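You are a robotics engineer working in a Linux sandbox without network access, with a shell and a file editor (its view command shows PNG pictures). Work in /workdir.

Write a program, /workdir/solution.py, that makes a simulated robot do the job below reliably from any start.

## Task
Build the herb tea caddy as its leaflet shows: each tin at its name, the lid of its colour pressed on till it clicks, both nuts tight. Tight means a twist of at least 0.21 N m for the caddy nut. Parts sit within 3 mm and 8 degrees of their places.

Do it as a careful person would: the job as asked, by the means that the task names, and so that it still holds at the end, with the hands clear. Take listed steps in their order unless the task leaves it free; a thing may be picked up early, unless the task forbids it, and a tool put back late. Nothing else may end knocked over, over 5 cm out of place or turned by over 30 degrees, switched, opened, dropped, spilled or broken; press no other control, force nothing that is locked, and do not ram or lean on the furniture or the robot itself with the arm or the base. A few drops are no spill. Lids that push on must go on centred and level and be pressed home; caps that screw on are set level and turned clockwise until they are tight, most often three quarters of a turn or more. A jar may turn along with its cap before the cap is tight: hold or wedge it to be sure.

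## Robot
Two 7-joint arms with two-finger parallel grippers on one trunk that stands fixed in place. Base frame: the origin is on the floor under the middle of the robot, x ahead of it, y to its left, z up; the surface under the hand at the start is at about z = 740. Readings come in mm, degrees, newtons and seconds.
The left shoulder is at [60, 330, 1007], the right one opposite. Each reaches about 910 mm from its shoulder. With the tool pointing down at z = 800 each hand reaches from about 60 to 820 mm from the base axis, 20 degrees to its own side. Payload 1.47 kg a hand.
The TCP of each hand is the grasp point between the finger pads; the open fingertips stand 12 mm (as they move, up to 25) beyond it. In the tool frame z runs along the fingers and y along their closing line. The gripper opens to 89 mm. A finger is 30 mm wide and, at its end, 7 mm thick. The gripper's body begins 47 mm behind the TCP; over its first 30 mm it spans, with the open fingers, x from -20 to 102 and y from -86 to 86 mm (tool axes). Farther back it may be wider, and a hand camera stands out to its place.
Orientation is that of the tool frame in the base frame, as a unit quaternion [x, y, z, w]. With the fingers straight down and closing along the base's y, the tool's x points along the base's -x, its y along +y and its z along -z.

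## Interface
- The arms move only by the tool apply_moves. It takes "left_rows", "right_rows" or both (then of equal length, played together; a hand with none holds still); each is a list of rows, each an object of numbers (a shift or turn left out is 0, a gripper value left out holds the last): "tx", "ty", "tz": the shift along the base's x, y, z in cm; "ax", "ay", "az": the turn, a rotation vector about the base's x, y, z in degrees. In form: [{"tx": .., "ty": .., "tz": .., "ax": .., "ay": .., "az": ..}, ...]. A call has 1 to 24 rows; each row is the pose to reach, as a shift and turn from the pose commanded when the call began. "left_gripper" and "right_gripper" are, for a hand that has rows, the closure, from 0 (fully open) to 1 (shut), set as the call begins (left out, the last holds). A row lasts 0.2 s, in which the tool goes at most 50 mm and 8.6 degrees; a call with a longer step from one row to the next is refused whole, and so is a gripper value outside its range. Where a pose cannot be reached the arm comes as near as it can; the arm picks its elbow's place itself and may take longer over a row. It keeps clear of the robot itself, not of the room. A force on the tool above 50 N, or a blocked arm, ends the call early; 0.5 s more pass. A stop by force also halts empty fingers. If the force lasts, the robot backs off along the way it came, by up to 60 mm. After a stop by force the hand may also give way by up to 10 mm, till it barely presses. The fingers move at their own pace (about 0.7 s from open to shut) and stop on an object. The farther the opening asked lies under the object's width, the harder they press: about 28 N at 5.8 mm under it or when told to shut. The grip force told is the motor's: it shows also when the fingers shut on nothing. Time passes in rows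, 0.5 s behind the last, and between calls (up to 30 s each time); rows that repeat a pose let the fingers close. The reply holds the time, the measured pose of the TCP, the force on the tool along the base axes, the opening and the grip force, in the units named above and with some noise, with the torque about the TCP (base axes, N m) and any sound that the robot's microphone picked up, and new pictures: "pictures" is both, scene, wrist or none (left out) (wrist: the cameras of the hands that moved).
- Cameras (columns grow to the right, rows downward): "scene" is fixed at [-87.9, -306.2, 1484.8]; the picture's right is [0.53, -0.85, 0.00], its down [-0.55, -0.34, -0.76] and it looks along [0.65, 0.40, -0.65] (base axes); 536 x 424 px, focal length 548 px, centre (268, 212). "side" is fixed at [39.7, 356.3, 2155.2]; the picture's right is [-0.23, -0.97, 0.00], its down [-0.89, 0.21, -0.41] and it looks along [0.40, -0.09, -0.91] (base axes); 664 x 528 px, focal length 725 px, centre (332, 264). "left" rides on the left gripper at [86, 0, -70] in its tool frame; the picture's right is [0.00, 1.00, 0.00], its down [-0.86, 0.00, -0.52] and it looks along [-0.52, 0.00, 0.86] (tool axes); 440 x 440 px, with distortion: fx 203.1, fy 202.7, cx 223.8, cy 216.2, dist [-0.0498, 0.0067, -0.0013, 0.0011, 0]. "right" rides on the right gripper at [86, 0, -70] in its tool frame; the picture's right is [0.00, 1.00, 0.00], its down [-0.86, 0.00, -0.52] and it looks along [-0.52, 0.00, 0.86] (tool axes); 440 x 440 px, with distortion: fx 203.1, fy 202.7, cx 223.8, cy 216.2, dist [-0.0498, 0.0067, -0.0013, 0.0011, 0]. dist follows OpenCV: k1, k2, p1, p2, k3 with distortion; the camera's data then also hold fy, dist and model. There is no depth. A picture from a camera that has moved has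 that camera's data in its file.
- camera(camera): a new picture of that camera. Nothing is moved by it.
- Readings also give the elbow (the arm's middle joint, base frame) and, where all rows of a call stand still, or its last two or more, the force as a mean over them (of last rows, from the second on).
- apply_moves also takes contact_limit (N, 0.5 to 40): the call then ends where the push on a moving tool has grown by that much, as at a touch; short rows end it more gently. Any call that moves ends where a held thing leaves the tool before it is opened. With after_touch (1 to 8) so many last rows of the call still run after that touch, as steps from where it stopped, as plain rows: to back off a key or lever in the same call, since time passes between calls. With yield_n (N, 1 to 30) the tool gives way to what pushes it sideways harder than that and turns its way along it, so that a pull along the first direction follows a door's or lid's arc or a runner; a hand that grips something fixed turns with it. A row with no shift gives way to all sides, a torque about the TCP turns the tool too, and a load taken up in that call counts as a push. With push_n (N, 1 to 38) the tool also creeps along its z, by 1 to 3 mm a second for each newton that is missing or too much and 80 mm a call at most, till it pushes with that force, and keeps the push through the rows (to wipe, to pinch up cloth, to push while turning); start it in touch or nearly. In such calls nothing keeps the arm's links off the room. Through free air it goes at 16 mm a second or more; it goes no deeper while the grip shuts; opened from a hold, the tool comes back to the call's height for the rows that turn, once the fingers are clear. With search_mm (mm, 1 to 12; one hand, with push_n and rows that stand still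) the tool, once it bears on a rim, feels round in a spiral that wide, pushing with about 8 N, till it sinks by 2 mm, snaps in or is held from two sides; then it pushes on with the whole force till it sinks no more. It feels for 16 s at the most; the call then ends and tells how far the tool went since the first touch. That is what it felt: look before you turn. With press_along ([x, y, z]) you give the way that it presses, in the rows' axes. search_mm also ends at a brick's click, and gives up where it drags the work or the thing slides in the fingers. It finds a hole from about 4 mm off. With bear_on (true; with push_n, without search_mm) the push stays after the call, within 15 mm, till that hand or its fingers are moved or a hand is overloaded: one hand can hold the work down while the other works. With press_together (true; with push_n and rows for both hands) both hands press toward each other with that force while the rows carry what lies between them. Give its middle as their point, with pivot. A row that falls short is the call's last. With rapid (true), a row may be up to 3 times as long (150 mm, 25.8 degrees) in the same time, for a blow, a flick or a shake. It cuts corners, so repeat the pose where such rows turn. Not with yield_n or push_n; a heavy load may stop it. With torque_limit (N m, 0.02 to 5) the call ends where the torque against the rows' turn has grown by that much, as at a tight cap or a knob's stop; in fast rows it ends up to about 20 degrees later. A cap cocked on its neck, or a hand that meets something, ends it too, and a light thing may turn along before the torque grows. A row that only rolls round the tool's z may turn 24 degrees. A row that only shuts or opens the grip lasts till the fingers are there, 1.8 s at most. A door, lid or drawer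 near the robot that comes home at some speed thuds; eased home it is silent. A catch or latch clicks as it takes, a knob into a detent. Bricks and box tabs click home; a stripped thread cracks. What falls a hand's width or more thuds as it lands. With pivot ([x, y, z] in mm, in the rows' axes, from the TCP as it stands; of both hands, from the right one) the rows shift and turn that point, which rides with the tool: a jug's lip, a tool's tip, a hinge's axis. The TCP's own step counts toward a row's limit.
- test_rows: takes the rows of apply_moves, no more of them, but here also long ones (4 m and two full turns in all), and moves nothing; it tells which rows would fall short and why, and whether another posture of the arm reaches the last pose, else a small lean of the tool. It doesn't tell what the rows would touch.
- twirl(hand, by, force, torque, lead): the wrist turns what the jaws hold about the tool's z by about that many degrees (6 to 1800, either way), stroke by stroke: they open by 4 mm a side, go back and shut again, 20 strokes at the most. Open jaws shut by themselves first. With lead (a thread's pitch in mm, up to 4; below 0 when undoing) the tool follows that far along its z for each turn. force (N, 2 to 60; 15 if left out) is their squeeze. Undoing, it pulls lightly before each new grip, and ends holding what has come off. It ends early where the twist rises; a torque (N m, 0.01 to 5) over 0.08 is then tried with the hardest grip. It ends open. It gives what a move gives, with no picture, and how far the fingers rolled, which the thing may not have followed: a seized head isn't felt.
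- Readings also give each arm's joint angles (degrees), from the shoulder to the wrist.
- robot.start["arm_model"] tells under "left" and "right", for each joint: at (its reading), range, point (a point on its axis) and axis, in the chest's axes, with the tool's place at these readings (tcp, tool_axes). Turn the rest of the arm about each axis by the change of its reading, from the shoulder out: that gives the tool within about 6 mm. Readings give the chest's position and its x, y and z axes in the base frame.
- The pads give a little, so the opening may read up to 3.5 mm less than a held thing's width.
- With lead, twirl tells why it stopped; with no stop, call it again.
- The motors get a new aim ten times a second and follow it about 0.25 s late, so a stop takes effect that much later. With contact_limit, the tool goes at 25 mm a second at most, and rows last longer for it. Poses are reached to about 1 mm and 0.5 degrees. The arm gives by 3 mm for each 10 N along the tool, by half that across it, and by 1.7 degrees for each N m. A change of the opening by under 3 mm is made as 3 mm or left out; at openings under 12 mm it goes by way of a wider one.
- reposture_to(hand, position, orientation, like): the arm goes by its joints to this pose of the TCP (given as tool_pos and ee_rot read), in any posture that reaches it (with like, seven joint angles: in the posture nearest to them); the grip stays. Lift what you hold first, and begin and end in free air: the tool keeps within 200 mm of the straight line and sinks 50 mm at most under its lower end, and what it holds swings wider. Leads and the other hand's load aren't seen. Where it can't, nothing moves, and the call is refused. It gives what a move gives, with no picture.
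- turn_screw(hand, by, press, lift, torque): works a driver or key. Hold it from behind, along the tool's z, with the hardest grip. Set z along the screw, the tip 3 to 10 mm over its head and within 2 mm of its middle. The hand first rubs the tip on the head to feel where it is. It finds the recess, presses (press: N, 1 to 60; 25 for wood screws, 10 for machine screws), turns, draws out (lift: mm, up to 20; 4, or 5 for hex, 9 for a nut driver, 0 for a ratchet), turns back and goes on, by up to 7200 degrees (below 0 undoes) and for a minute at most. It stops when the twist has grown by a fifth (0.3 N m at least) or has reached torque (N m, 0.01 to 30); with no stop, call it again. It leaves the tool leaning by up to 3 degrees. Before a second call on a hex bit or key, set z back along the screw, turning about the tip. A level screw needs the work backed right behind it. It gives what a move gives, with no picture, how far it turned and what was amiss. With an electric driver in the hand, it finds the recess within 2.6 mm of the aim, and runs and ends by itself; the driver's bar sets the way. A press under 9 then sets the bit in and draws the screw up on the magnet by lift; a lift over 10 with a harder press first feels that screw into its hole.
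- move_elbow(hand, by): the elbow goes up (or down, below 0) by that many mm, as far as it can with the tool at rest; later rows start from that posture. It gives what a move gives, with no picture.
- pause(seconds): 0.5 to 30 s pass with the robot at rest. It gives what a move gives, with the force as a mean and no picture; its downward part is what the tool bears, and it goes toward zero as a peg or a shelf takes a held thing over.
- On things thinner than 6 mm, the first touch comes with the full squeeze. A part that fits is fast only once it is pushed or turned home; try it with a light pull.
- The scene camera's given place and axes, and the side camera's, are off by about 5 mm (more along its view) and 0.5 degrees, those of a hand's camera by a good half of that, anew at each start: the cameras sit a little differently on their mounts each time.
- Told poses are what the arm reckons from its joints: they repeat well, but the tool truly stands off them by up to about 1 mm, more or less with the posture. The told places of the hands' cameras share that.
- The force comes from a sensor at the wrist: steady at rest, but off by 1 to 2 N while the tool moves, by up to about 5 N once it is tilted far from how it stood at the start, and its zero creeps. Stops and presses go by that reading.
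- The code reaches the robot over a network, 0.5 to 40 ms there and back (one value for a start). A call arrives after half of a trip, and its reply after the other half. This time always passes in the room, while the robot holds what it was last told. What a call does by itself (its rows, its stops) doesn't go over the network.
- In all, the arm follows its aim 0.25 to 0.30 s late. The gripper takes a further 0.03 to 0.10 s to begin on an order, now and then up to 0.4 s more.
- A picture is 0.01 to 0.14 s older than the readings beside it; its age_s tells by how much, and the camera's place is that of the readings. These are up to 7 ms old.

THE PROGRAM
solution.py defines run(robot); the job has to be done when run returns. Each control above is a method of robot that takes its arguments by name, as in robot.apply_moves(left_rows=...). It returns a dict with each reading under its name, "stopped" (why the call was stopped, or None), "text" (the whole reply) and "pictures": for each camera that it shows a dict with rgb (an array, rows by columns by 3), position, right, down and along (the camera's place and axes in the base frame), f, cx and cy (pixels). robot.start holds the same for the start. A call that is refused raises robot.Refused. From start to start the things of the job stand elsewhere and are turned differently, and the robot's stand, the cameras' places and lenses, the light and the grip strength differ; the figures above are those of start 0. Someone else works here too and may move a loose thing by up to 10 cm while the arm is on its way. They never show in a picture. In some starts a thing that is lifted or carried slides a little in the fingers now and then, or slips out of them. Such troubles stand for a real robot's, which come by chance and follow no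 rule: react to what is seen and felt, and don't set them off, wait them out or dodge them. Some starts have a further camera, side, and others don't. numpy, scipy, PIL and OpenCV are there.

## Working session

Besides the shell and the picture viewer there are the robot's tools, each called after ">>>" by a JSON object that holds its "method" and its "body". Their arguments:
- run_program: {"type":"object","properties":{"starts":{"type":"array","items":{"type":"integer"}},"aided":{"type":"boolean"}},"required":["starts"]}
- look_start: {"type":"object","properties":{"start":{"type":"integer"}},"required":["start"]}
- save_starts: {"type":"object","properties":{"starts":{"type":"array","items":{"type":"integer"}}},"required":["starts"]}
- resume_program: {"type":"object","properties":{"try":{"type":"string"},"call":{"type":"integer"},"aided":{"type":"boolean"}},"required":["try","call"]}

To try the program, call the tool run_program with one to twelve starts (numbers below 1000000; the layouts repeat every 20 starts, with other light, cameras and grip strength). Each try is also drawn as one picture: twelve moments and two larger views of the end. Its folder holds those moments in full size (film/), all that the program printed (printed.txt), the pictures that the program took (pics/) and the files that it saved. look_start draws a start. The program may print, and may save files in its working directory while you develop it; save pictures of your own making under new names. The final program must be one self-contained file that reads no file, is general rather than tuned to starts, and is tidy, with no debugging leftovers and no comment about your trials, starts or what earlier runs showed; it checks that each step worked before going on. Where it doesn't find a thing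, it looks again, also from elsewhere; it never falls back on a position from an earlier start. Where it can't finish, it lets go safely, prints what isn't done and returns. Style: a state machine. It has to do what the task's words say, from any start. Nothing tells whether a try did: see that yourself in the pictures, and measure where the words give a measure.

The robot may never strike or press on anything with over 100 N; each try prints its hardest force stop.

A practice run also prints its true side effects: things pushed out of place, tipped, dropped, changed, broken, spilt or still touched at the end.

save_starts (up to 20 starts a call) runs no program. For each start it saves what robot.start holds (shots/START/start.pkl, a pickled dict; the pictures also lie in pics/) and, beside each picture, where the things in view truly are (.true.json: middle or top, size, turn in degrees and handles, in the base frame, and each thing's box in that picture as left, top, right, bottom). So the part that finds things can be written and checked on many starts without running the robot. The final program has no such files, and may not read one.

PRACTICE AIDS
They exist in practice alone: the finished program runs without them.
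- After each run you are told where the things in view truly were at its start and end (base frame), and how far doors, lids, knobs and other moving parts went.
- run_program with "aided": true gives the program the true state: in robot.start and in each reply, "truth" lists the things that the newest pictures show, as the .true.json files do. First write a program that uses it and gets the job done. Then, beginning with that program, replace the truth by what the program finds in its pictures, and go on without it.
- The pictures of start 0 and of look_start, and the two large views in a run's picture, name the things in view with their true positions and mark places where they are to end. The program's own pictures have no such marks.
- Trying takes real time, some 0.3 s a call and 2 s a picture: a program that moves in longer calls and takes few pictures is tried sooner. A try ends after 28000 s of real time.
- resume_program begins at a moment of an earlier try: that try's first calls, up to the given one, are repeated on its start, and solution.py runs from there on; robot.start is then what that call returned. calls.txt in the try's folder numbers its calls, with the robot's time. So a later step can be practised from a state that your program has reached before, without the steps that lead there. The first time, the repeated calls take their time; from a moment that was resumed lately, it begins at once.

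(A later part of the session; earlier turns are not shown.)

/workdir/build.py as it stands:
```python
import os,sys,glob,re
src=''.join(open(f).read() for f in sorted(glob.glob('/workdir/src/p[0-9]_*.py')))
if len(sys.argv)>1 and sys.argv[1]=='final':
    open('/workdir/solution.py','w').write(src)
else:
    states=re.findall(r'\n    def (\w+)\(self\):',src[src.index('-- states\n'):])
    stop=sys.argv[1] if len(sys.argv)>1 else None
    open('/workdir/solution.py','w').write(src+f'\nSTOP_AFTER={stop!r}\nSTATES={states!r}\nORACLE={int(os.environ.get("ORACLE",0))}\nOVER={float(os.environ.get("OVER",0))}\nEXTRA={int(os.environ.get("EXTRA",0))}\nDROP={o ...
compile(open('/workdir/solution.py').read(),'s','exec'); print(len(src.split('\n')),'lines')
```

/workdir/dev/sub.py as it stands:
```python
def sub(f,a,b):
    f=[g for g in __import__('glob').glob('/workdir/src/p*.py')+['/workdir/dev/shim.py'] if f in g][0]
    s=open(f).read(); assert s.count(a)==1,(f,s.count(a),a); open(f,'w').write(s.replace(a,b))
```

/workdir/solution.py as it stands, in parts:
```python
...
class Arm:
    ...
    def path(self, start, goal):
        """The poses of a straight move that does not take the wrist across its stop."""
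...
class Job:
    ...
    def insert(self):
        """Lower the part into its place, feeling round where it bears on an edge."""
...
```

>>> {"method": "run_program", "body": {"starts": [10,6,13,2], "aided": true}}

```text
start 10: the program ran to its end; ended at 630 s after 250 calls; force stops 0; side effects: none; picture: runs/050_start10/film.png
truly, at the start (base frame, mm): herb caddy box middle [630.0, 233.0, 774.0], turned -27.0 degrees; long divider middle [596.0, 572.0, 767.0], turned -89.0 degrees; cross divider middle [675.0, 645.0, 767.0], turned -89.0 degrees; cross divider middle [677.0, 501.0, 767.0], turned -89.0 degrees; chamomile tin middle [776.0, -143.0, 779.0], turned -13.0 degrees; mint tin middle [736.0, -57.0, 779.0], turned 173.0 degrees; horchata tin middle [755.0, 32.0, 779.0], turned -90.0 degrees; aniseed tin middle [673.0, -132.0, 779.0], turned -90.0 degrees; guayusa tin middle [659.0, -43.0, 779.0], turned 167.0 degrees; verbena tin middle [687.0, 44.0, 779.0], turned 116.0 degrees; caddy handle middle [770.0, 646.0, 786.0], turned 114.0 degrees; yellow tin lid middle [499.0, -165.0, 756.0], turned 156.0 degrees; green tin lid middle [515.0, -50.0, 756.0], turned -90.0 degrees; pink tin lid middle [515.0, 32.0, 756.0], turned -90.0 degrees; blue tin lid middle [570.0, -211.0, 747.0], turned 178.0 degrees; purple tin lid middle [593.0, -50.0, 756.0], turned -90.0 degrees
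truly, at the end (base frame, mm): herb caddy box middle [631.0, 233.0, 774.0], turned -27.0 degrees; long divider middle [631.0, 233.0, 770.0], turned 153.0 degrees; cross divider middle [604.0, 246.0, 770.0], turned -117.0 degrees; cross divider middle [657.0, 219.0, 770.0], turned -117.0 degrees; chamomile tin middle [776.0, -143.0, 779.0], turned -13.0 degrees; mint tin middle [736.0, -57.0, 779.0], turned 173.0 degrees; horchata tin middle [755.0, 32.0, 779.0], turned -90.0 degrees; aniseed tin middle [673.0, -132.0, 779.0], turned -90.0 degrees; guayusa tin middle [659.0, -43.0, 779.0], turned 167.0 degrees; verbena tin middle [687.0, 44.0, 779.0], turned 116.0 degrees; caddy handle middle [758.0, 651.0, 753.0], turned 122.0 degrees; yellow tin lid middle [499.0, -165.0, 756.0], turned 156.0 degrees; green tin lid middle [515.0, -50.0, 756.0], turned -90.0 degrees; pink tin lid middle [515.0, 32.0, 756.0], turned -90.0 degrees; blue tin lid middle [570.0, -211.0, 747.0], turned 178.0 degrees; purple tin lid middle [593.0, -50.0, 756.0], turned -90.0 degrees
                                                                                                                                                                                                                                                                                                                                                                                                                                                                                                                                                                                                                                                                                                                                                                                                                                                                                                                                                                                                                                                                                                                                                                                                                                                                                                                                                                       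                                                                                                                                                                                                                                                                                                                                                                                                                                                                                                                                                                                                                                      
J [ 41.6  77.3  42.4 161.3  34.7  87.2 118.1] rss 415 MB
SUMMARY calls 250 pics 70 clock 630 cpu 177 searches 13; skipped None; miss None; not done ['handle']; troubles ['TOPPLE', 'handle/locate: toppled', 'handle/locate: there is no way to take it', 'handle/locate: there is no way to take it', 'handle/locate: there is no way to take it', 'handle/locate: there is no way to take it', 'handle/locate: there is no way to take it', 'handle/locate: there is no way to take it', 'handle/locate: there is no way to take it', 'handle/locate: there is no way to take it']

start 6: the program ran to its end; ended at 356 s after 167 calls; force stops 0; side effects: none; picture: runs/050_start6/film.png
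truly, at the start (base frame, mm): herb caddy box middle [612.0, 166.0, 774.0], turned -15.0 degrees; long divider middle [590.0, 510.0, 767.0], turned -90.0 degrees; cross divider middle [670.0, 582.0, 767.0], turned -90.0 degrees; cross divider middle [670.0, 438.0, 767.0], turned -90.0 degrees; chamomile tin middle [830.0, -181.0, 770.0], turned -95.0 degrees; mint tin middle [834.0, -60.0, 770.0], turned 107.0 degrees; horchata tin middle [755.0, -18.0, 779.0], turned -90.0 degrees; aniseed tin middle [667.0, -270.0, 763.0], turned -179.0 degrees; guayusa tin middle [663.0, -111.0, 779.0], turned -135.0 degrees; verbena tin middle [685.0, -3.0, 779.0], turned 96.0 degrees; caddy handle middle [755.0, 587.0, 786.0], turned -70.0 degrees; yellow tin lid middle [515.0, -182.0, 756.0], turned -90.0 degrees; green tin lid middle [515.0, -100.0, 756.0], turned -90.0 degrees; pink tin lid middle [515.0, -18.0, 756.0], turned -90.0 degrees; blue tin lid middle [593.0, -182.0, 756.0], turned -90.0 degrees; purple tin lid middle [593.0, -100.0, 756.0], turned -90.0 degrees
truly, at the end (base frame, mm): herb caddy box middle [612.0, 166.0, 774.0], turned -15.0 degrees; long divider middle [612.0, 166.0, 770.0], turned 165.0 degrees; cross divider middle [641.0, 159.0, 770.0], turned 75.0 degrees; cross divider middle [583.0, 174.0, 770.0], turned 75.0 degrees; chamomile tin middle [830.0, -181.0, 770.0], turned -95.0 degrees; mint tin middle [834.0, -60.0, 770.0], turned 107.0 degrees; horchata tin middle [755.0, -18.0, 779.0], turned -90.0 degrees; aniseed tin middle [667.0, -270.0, 763.0], turned -179.0 degrees; guayusa tin middle [663.0, -111.0, 779.0], turned -135.0 degrees; verbena tin middle [685.0, -3.0, 779.0], turned 96.0 degrees; caddy handle middle [611.0, -60.0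, 790.0], turned 180.0 degrees; yellow tin lid middle [515.0, -182.0, 756.0], turned -90.0 degrees; green tin lid middle [515.0, -100.0, 756.0], turned -90.0 degrees; pink tin lid middle [515.0, -18.0, 756.0], turned -90.0 degrees; blue tin lid middle [593.0, -182.0, 756.0], turned -90.0 degrees; purple tin lid middle [593.0, -100.0, 756.0], turned -90.0 degrees
                                                                                                                                                                                                                                                                                                                                                                                                                                                                                                                                                                                                                                                                                                                                                                                                                                                                                                                                                                                                                                                                                                                                                                                                                                                                                                                                                                                                                                                                                                                                                                                                                                                                                                                                                                                                                                                                                                                                               
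J [ 85.2  74.5  52.5 161.2  60.   90.8 167.3] rss 410 MB
SUMMARY calls 167 pics 40 clock 356 cpu 93 searches 2; skipped None; miss None; not done ['handle']; troubles ['TOPPLE', 'handle/locate: toppled', 'handle/set_aside: there is no room to set it down', 'handle/set_aside: there is no room to set it down', 'handle/set_aside: there is no room to set it down', 'handle/set_aside: there is no room to set it down', 'handle/set_aside: there is no room to set it down', 'handle/set_aside: there is no room to set it down', 'handle/set_aside: there is no room to set it down', 'handle/set_aside: there is no room to set it down']

start 13: the program ran to its end; ended at 391 s after 194 calls; force stops 0; side effects: none; picture: runs/050_start13/film.png
truly, at the start (base frame, mm): herb caddy box middle [635.0, 193.0, 774.0], turned 12.0 degrees; long divider middle [585.0, 519.0, 767.0], turned -88.0 degrees; cross divider middle [663.0, 593.0, 767.0], turned -88.0 degrees; cross divider middle [668.0, 449.0, 767.0], turned -88.0 degrees; chamomile tin middle [785.0, -194.0, 779.0], turned 102.0 degrees; mint tin middle [767.0, -75.0, 779.0], turned 26.0 degrees; horchata tin middle [760.0, 12.0, 779.0], turned 142.0 degrees; aniseed tin middle [673.0, -182.0, 779.0], turned -90.0 degrees; guayusa tin middle [673.0, -100.0, 779.0], turned -90.0 degrees; verbena tin middle [673.0, -18.0, 779.0], turned -90.0 degrees; caddy handle middle [781.0, 591.0, 786.0], turned -49.0 degrees; yellow tin lid middle [548.0, -208.0, 756.0], turned 46.0 degrees; green tin lid middle [515.0, -100.0, 756.0], turned -90.0 degrees; pink tin lid middle [515.0, -18.0, 756.0], turned -90.0 degrees; blue tin lid middle [631.0, -260.0, 747.0], turned 178.0 degrees; purple tin lid middle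 [593.0, -100.0, 756.0], turned -90.0 degrees
truly, at the end (base frame, mm): herb caddy box middle [627.0, 194.0, 774.0], turned 13.0 degrees; long divider middle [627.0, 194.0, 770.0], turned -167.0 degrees; cross divider middle [657.0, 200.0, 770.0], turned 103.0 degrees; cross divider middle [598.0, 187.0, 770.0], turned 103.0 degrees; chamomile tin middle [785.0, -194.0, 779.0], turned 102.0 degrees; mint tin middle [767.0, -75.0, 779.0], turned 26.0 degrees; horchata tin middle [760.0, 12.0, 779.0], turned 142.0 degrees; aniseed tin middle [673.0, -182.0, 779.0], turned -90.0 degrees; guayusa tin middle [673.0, -100.0, 779.0], turned -90.0 degrees; verbena tin middle [673.0, -18.0, 779.0], turned -90.0 degrees; caddy handle middle [628.0, 194.0, 831.0], turned -167.0 degrees; yellow tin lid middle [548.0, -208.0, 756.0], turned 46.0 degrees; green tin lid middle [515.0, -100.0, 756.0], turned -90.0 degrees; pink tin lid middle [515.0, -18.0, 756.0], turned -90.0 degrees; blue tin lid middle [631.0, -260.0, 747.0], turned 178.0 degrees; purple tin lid middle [593.0, -100.0, 756.0], turned -90.0 degrees
                                                                                                                                                                                                                                                                                                                                                                                                                                                                                                                                                                                                                                                                                                                                                                                                                                                                                                                                                                                                                                                                                                                                                                                                                                                                                                                       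                                                                                                                                                                                                                                                                                                                                                                                                                                                                                                                                                                                                                                                                                                                                                                                                                                                                                                                                                                                                                                                                        
J [ 96.8  69.8  63.  161.7  60.9  91.  157.1] rss 408 MB
SUMMARY calls 194 pics 48 clock 391 cpu 90 searches 2; skipped None; miss None; not done []; troubles ['TOPPLE', 'handle/locate: toppled']

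start 2: the program ran to its end; ended at 359 s after 186 calls; force stops 0; side effects: none; picture: runs/050_start2/film.png
truly, at the start (base frame, mm): herb caddy box middle [630.0, 116.0, 774.0], turned 15.0 degrees; long divider middle [590.0, 410.0, 767.0], turned -90.0 degrees; cross divider middle [670.0, 482.0, 767.0], turned -90.0 degrees; cross divider middle [670.0, 338.0, 767.0], turned -90.0 degrees; chamomile tin middle [779.0, -295.0, 779.0], turned 134.0 degrees; mint tin middle [816.0, -189.0, 774.0], turned -44.0 degrees; horchata tin middle [755.0, -118.0, 779.0], turned -90.0 degrees; aniseed tin middle [693.0, -305.0, 779.0], turned 36.0 degrees; guayusa tin middle [682.0, -225.0, 779.0], turned -144.0 degrees; verbena tin middle [673.0, -118.0, 779.0], turned -90.0 degrees; caddy handle middle [789.0, 494.0, 781.0], turned -48.0 degrees; yellow tin lid middle [468.0, -331.0, 752.0], turned 1.0 degrees; green tin lid middle [515.0, -200.0, 756.0], turned -90.0 degrees; pink tin lid middle [515.0, -118.0, 756.0], turned -90.0 degrees; blue tin lid middle [582.0, -336.0, 754.0], turned 85.0 degrees; purple tin lid middle [593.0, -200.0, 756.0], turned -90.0 degrees
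truly, at the end (base frame, mm): herb caddy box middle [624.0, 115.0, 774.0], turned 21.0 degrees; long divider middle [625.0, 115.0, 770.0], turned -159.0 degrees; cross divider middle [652.0, 126.0, 770.0], turned 111.0 degrees; cross divider middle [597.0, 103.0, 770.0], turned 111.0 degrees; chamomile tin middle [779.0, -295.0, 779.0], turned 134.0 degrees; mint tin middle [816.0, -189.0, 774.0], turned -44.0 degrees; horchata tin middle [755.0, -118.0, 779.0], turned -90.0 degrees; aniseed tin middle [693.0, -305.0, 779.0], turned 36.0 degrees; guayusa tin middle [682.0, -225.0, 779.0], turned -144.0 degrees; verbena tin middle [673.0, -118.0, 779.0], turned -90.0 degrees; caddy handle middle [625.0, 115.0, 831.0], turned -159.0 degrees; yellow tin lid middle [468.0, -331.0, 752.0], turned 1.0 degrees; green tin lid middle [515.0, -200.0, 756.0], turned -90.0 degrees; pink tin lid middle [515.0, -118.0, 756.0], turned -90.0 degrees; blue tin lid middle [582.0, -336.0, 754.0], turned 85.0 degrees; purple tin lid middle [593.0, -200.0, 756.0], turned -90.0 degrees
                                                                                                                                                                                                                                                                                                                                                                                                                                                                                                                                                                                                                                                                                                                                                                                                                                                                                                                                                                                                                                                                                                                                                                                                                                                                                                                                                                 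                                                                                                                                                                                                                                                                                                                                                                                                                                                                                                                                                                                                                                                                                                                                                                                                                                                                                                                                                                                                                              
J [ 69.8  68.3  46.3 161.9  51.9  86.2 164.7] rss 388 MB
SUMMARY calls 186 pics 44 clock 359 cpu 79 searches 1; skipped None; miss None; not done []; troubles ['TOPPLE', 'handle/locate: toppled']
```

```bash
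cd /workdir; sed -n '/toppled/,$p' runs/050_start10/printed.txt | cut -c1-200 | grep -E "LOCATE|DRAG|plan|find|push_n|TOUCH|TROUBLE" | head -42
```

```text
  !!TROUBLE toppled
    find handle e0.76 c0.94 [856.5 682.5 748.3|113.3/95.7] 6s
  LOCATE: handle  (call 112, pic 29, clock 230, cpu 80)
    plan handle NONE
  DRAG: handle  (call 112, pic 29, clock 230, cpu 81)
      #117 l n15 {'contact_limit': 2.5} -> [843.2 676.4 786.3|23.9/44.8] F[0.0, -0.7, 0.3] T0.12 g0.0/22 stopped in row 13 (left hand): TOUCH
      #118 l n22 {'push_n': 4} -> [753.5 674.7 776.5|23.8/45.7] F[4.4, -1.1, 4.4] T0.10 g0.0/22 
      #119 l n2 {'push_n': 4} -> [741.7 676.2 778.9|23.8/45.0] F[0.3, -1.0, 0.0] T0.11 g0.0/23 
    find handle e0.78 c0.93 [833.5 681.9 746.8|115.5/96.0] 7s
  LOCATE: handle  (call 129, pic 33, clock 275, cpu 89)
    plan handle NONE
  DRAG: handle  (call 129, pic 33, clock 275, cpu 89)
      #134 l n15 {'contact_limit': 2.5} -> [804.0 716.6 786.0|27.2/45.0] F[1.1, -0.2, 1.8] T0.11 g0.0/23 stopped in row 14 (left hand): TOUCH
      #135 l n18 {'push_n': 4} -> [733.2 716.9 775.7|27.2/45.6] F[3.4, 0.7, 3.0] T0.13 g0.0/22 
    find handle e0.79 c0.95 [833.3 682.0 747.5|115.4/96.0] 6s
  LOCATE: handle  (call 145, pic 37, clock 320, cpu 96)
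    plan handle NONE
  DRAG: handle  (call 145, pic 37, clock 320, cpu 96)
      #150 l n15 {'contact_limit': 2.5} -> [839.7 636.6 786.4|21.8/45.1] F[-0.1, -1.3, 0.6] T0.12 g0.0/22 stopped in row 13 (left hand): TOUCH
      #151 l n18 {'push_n': 4} -> [772.9 635.3 771.3|21.3/45.8] F[4.8, -1.4, 4.1] T0.13 g0.0/23 
    find handle e0.78 c0.96 [833.2 682.4 747.5|115.6/96.3] 7s
  LOCATE: handle  (call 161, pic 41, clock 362, cpu 104)
    plan handle NONE
  DRAG: handle  (call 161, pic 41, clock 362, cpu 104)
      #167 l n15 {'contact_limit': 2.5} -> [843.0 628.0 783.7|-46.4/44.9] F[0.3, -0.6, 0.0] T0.10 g0.0/19 stopped in row 14 (left hand): TOUCH
      #168 l n18 {'push_n': 4} -> [774.6 609.5 765.4|-46.7/45.6] F[1.9, -0.2, 2.7] T0.09 g0.0/19 
    find handle e0.82 c0.96 [814.3 677.6 747.0|111.6/95.8] 7s
  LOCATE: handle  (call 178, pic 45, clock 407, cpu 112)
    plan handle NONE
  DRAG: handle  (call 178, pic 45, clock 407, cpu 113)
      #183 l n15 {'contact_limit': 2.5} -> [809.1 673.8 787.4|47.6/30.1] F[0.2, -0.5, -0.3] T0.05 g0.0/23 stopped in row 12 (left hand): TOUCH
      #184 l n13 {'push_n': 4} -> [765.5 662.5 781.7|47.6/30.2] F[0.3, -0.8, -0.8] T0.06 g0.0/23 
    find handle e0.78 c0.98 [791.1 672.6 747.7|122.1/96.9] 7s
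  LOCATE: handle  (call 191, pic 49, clock 443, cpu 120)
    plan handle NONE
  !!TROUBLE there is no way to take it
    find handle e0.72 c0.98 [791.6 672.8 747.8|122.0/96.2] 7s
  LOCATE: handle  (call 199, pic 52, clock 468, cpu 128)
    plan handle NONE
  !!TROUBLE there is no way to take it
    find handle e0.75 c0.98 [791.5 672.8 748.1|122.0/96.4] 7s
  LOCATE: handle  (call 207, pic 55, clock 492, cpu 136)
```

View /workdir/runs/050_start10/film.png

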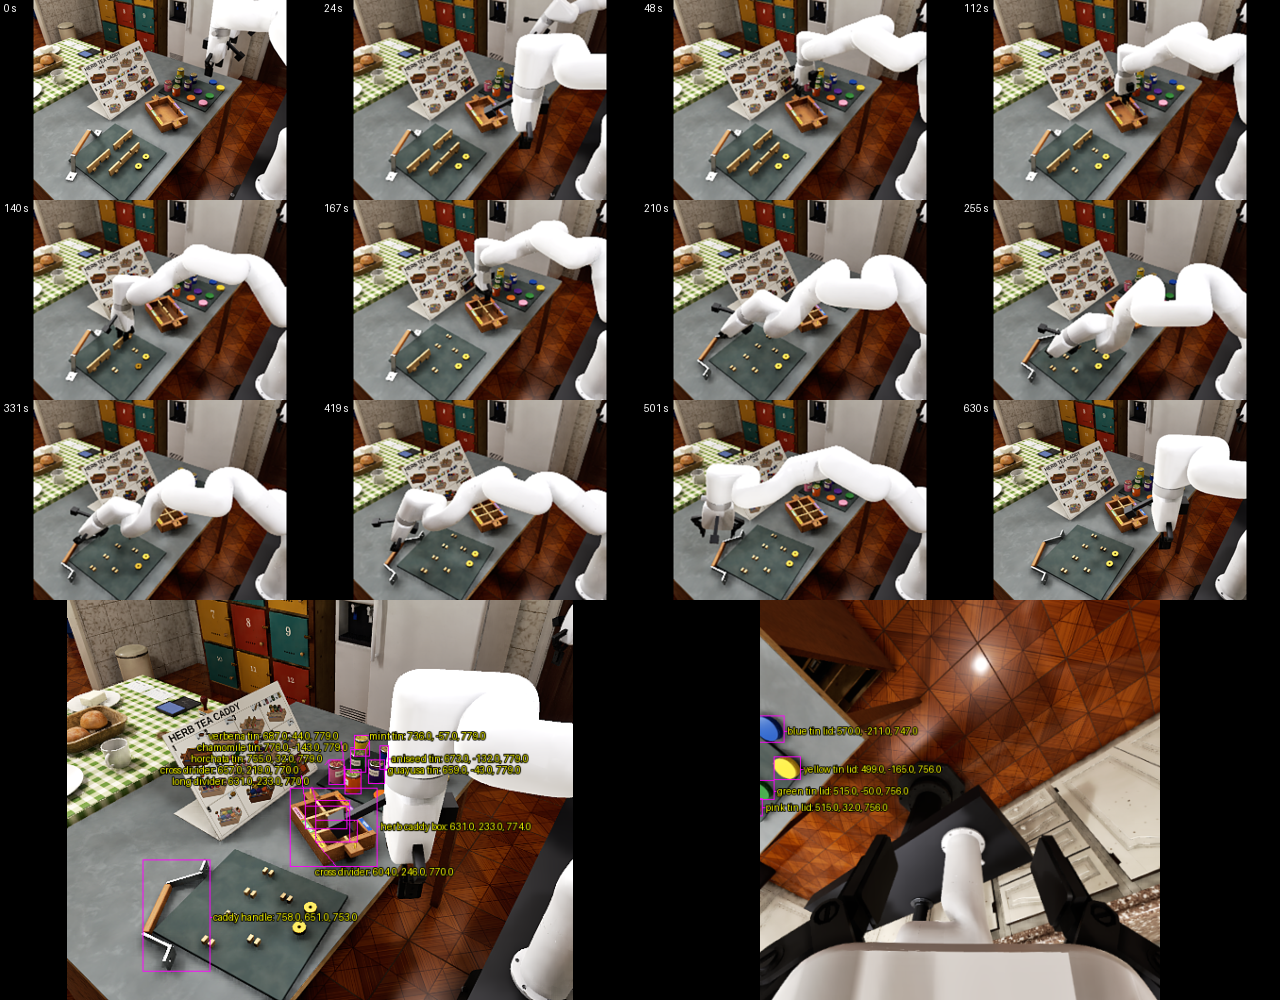

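```bash
cd /workdir; export OMP_NUM_THREADS=1 OPENBLAS_NUM_THREADS=1; cat > /tmp/e.py <<'E'
import sys; sys.path.insert(0,'dev')
from sub import sub
sub('p6',"if stuck and drags < 5 and","if stuck and drags < 8 and")
E
python /tmp/e.py; python build.py final; awk 'length>120{print FILENAME": "FNR": "length}' solution.py; python -m pyflakes solution.py 2>&1 | head -5
python - <<'E'
import ast,re,collections
s=open('/workdir/solution.py').read(); t=ast.parse(s)
defs=set()
for n in ast.walk(t):
    if isinstance(n,(ast.FunctionDef,ast.ClassDef)): defs.add(n.name)
    if isinstance(n,ast.Name) and isinstance(n.ctx,ast.Store): defs.add(n.id)
    if isinstance(n,ast.Attribute) and isinstance(n.ctx,ast.Store): defs.add(n.attr)
    if isinstance(n,ast.alias): defs.add(n.name)
    if isinstance(n,ast.arg): defs.add(n.arg)
used={n.id for n in ast.walk(t) if isinstance(n,ast.Name) and isinstance(n.ctx,ast.Load)}|{n.attr for n in ast.walk(t) if isinstance(n,ast.Attribute) and isinstance(n.ctx,ast.Load)}
print('unused',sorted(defs-used))
for f in ast.walk(t):
    if isinstance(f,ast.FunctionDef):
        st={n.id for n in ast.walk(f) if isinstance(n,ast.Name) and isinstance(n.ctx,ast.Store)}|{a.arg for a in f.args.args}
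        ld={n.id for n in ast.walk(f) if isinstance(n,ast.Name) and isinstance(n.ctx,ast.Load)}
        u=st-ld-{'_','self'}
        if u: print(f.name,u)
print(re.findall(r'.*(?:open\(|pickle|truth|print\().*',s))
E
sed -n 1,163p src/p2_shapes.py
```

```text
2310 lines
python3.13: No module named pyflakes
unused ['_', '__matmul__', 'numpy']
['                print(f"{self.part.name}: {trouble}")', '        print("Not done: " + ", ".join(missing) if missing else "The caddy is built.")', '        print("The box is not where it was.")']


# ---------------------------------------------------------------- shapes

class Solid:
    """A block given by its half sizes or, with round=True, a drum about its z."""

    def __init__(self, centre, half, round=False, turn=(0, 0, 0)):
        self.pose = Pose(centre, rot(turn))
        self.half = np.array(half, float)
        self.round = round

    def distance(self, points):
        q = np.abs(self.pose.into(points))
        if self.round:
            q = np.stack([np.hypot(q[..., 0], q[..., 1]), q[..., 2]], -1) - self.half[1:]
        else:
            q = q - self.half
        return np.linalg.norm(np.maximum(q, 0), axis=-1) + np.minimum(q.max(-1), 0)

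    def skin(self, spacing, edges=True):
        """Points spread over the surface, with or without its edges."""
        steps = [np.linspace(-h, h, max(2 if edges else 3, math.ceil(2 * h / spacing) + 1)) for h in self.half]
        grid = np.stack(np.meshgrid(*steps), -1).reshape(-1, 3)
        faces = (np.abs(grid) > self.half - 1e-6).sum(1)
        grid = grid[faces > 0 if edges else faces == 1]
        if self.round:
            grid[:, :2] = unit(grid[:, :2]) * np.abs(grid[:, :2]).max(1, keepdims=True)
        return self.pose.out(grid)


def block(x, y, z):
    """A block from its three spans; a single number stands for a span about zero."""
    spans = np.array([(-s, s) if np.isscalar(s) else s for s in (x, y, z)], float)
    return Solid(spans.mean(1), np.abs(spans[:, 1] - spans[:, 0]) / 2)


def drum(radius, low, high, x=0.0):
    return Solid((x, 0, (low + high) / 2), (radius, radius, (high - low) / 2), round=True)


def line(a, b, spacing=5.0):
    """Edge marks along a line: rows of point, direction and whether it is a bright streak."""
    a, b = np.array(a, float), np.array(b, float)
    count = max(2, round(norm(b - a) / spacing))
    shares = (np.arange(count)[:, None] + 1) / (count + 1)
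    return np.hstack([a + (b - a) * shares, np.tile(unit(b - a), (count, 1)), 0 * shares])


def ring(radius, z, count=32, x=0.0, streak=False):
    a = np.arange(count) * 2 * math.pi / count
    cos, sin = np.cos(a), np.sin(a)
    return np.stack([x + radius * cos, radius * sin, z + 0 * a, -sin, cos, 0 * a, streak + 0 * a], 1)


def rectangle(x, y, z, spacing=5.0):
    corners = [(x[0], y[0], z), (x[1], y[0], z), (x[1], y[1], z), (x[0], y[1], z)]
    return np.vstack([line(corners[i - 1], corners[i], spacing) for i in range(4)])


SIGNS = (-1, 1)
UPRIGHT, SLANTED, ON_END, ON_SIDE = (0, 0, 0), (0, 45, 0), (0, 90, 0), (90, 0, 0)


class Shape:
    """A kind of thing, with its origin in the middle of its top and its z up.

    solids give its bulk, marks its visible edges and paint its colours. rests lists the ways it
    may lie, each as a turn, the period of its looks about the vertical and how far it may lean.
    A part has a width between the fingers, and a divider has slots, given by points within them.
    """

    def __init__(self, solids, marks=(), paint=(), rests=(), width=None, slots=()):
        self.solids, self.paint, self.rests, self.width, self.slots = solids, paint, rests, width, slots
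        self.marks = np.vstack([np.zeros((0, 7)), *marks])
        corners = np.vstack([s.skin(1000) for s in solids])
        self.radius = float(np.linalg.norm(corners, axis=1).max())
        self.skin = np.vstack([s.skin(max(6, min(self.radius / 12, s.half.max() * 0.7))) for s in solids])
        self.height = -float(corners[:, 2].min())
        self.round = solids[0].round
        self.middle = solids[0].pose.p if width and not self.round else -UP * self.height / 2
        self.spots = [(colour, s.skin(max(5, s.half.max() / 5), s.round or not width)) for colour, s in paint]

    def edges(self, eye):
        """The marks, and the outlines that its drums show to this eye."""
        found = [self.marks]
        for s in self.solids if self.round else ():
            radius, far = s.half[0], max(norm(eye[:2]), s.half[0] + 0.1)
            for sign in SIGNS:
                way = spin(heading(eye) + sign * math.degrees(math.acos(radius / far)))[:, 0]
                foot = s.pose.p + way * radius
                found.append(line(foot - UP * s.half[2], foot + UP * s.half[2], 4.0))
        return np.vstack(found)


CELLS = {"pink": (60, 30), "green": (0, 30), "yellow": (-60, 30),
         "orange": (60, -30), "purple": (0, -30), "blue": (-60, -30)}
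BOX_HEIGHT, BOX_DEPTH = 49.7, 37.0
STUD_X, STUD_TOP = 122.3, 20.0
FOOT_TOP = 7.0


def box_shape():
    solids = [block(102, 74, (-49, -BOX_DEPTH))]
    marks, paint = [], [("wood", block(102, 74, (-20, 0)))]
    for s in SIGNS:
        lug = block((s * 102, s * 136), 17.5, (-16, 0))
        solids += [block(102, (s * 56, s * 74), (-49, 0)), block((s * 86, s * 102), 74, (-49, 0)),
                   lug, drum(3, 0, STUD_TOP, s * STUD_X)]
        paint.append(("wood", lug))
        marks += [line((-102, s * 74, 0), (102, s * 74, 0), 7),
                  line((s * 136, -17.5, 0), (s * 136, 17.5, 0))]
        for t in SIGNS:
            marks += [line((s * 102, t * 20, 0), (s * 102, t * 74, 0)),
                      line((s * 86, t * 5, 0), (s * 86, t * 56, 0)),
                      line((s * 103, t * 17.5, 0), (s * 136, t * 17.5, 0))]
    for colour, (x, y) in CELLS.items():
        near, far = math.copysign(61, y), math.copysign(73, y)
        paint.append((colour, block((x - 24, x + 24), (near + y / 20, far - y / 20), (0, 1.2))))
        marks.append(line((x - 26, math.copysign(56, y), 0), (x + 26, math.copysign(56, y), 0)))
        if colour != "orange":
            marks.append(line((x - 26, near, 1.2), (x + 26, near, 1.2), 7))
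            marks += [line((x + s * 26, near, 1.2), (x + s * 26, far, 1.2), 4) for s in SIGNS]
    return Shape(solids, marks, paint, [(UPRIGHT, 360, 0)])


def divider_shape(half, top_slots):
    body = block(half, 4, (-36.5, 0))
    cuts = [-half] + [x + s * 4.3 for x in top_slots for s in SIGNS] + [half]
    marks = [rectangle(span, (-4, 4), 0, 4) for span in zip(cuts[::2], cuts[1::2])]
    for s in SIGNS:
        marks.append(line((-half, s * 4, -36.5), (half, s * 4, -36.5), 8))
        marks += [line((t * half, s * 4, -36.5), (t * half, s * 4, 0)) for t in SIGNS]
        marks += [line((x, s * 4, -18), (x, s * 4, 0)) for x in cuts[1:-1]]
        if not top_slots:
            marks += [line((t * 4.3, s * 4, -36.5), (t * 4.3, s * 4, -18)) for t in SIGNS]
    paint = [("pale", block(half, 4, (-2, 0))), ("pale", body)]
    slots = [(x, 0, z - (0 if top_slots else 18.5)) for x in top_slots or (0,) for z in (-6, -9, -12)]
    return Shape([body], marks, paint, [(UPRIGHT, 180, 0), (ON_SIDE, 360, 25)], 8.0, slots)


def tin_shape(colour):
    body, neck = drum(23, -60, -8), drum(21.4, -8, 0)
    marks = [ring(20.5, -0.3, 40, streak=True), ring(23, -60), ring(23, -8.5, 24)]
    paint = [(colour, body), ("tinted", drum(18, -1, 0))]
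    shape = Shape([body, neck], marks, paint, [(UPRIGHT, 0, 15), (ON_END, 360, 0)], 45.8)
    lower = drum(23, -60, -36).skin(6)
    shape.spots = [(colour, lower[lower[:, 2] < -37]), shape.spots[1], ("plain", ring(21.5, -4)[:, :3])]
    return shape


def lid_shape(colour):
    body = drum(24.4, -14, 0)
    marks = [ring(24.0, -0.3, 48), ring(24.4, -14)]
    return Shape([body], marks, [(colour, body)], [(UPRIGHT, 0, 15), (ON_END, 180, 0)], 49.0)


def nut_shape():
    body = drum(13.8, -8.9, 0)
    marks = [ring(13.9, 0, 40), ring(13.8, -8.9), ring(3.3, 0, 12), ring(3.3, -14, 12), ring(8, -14, 16)]
    return Shape([body, drum(8, -14, -8.9)], marks, [("brass", body)], [(UPRIGHT, 0, 0), (ON_END, 180, 0)], 27.3)
```

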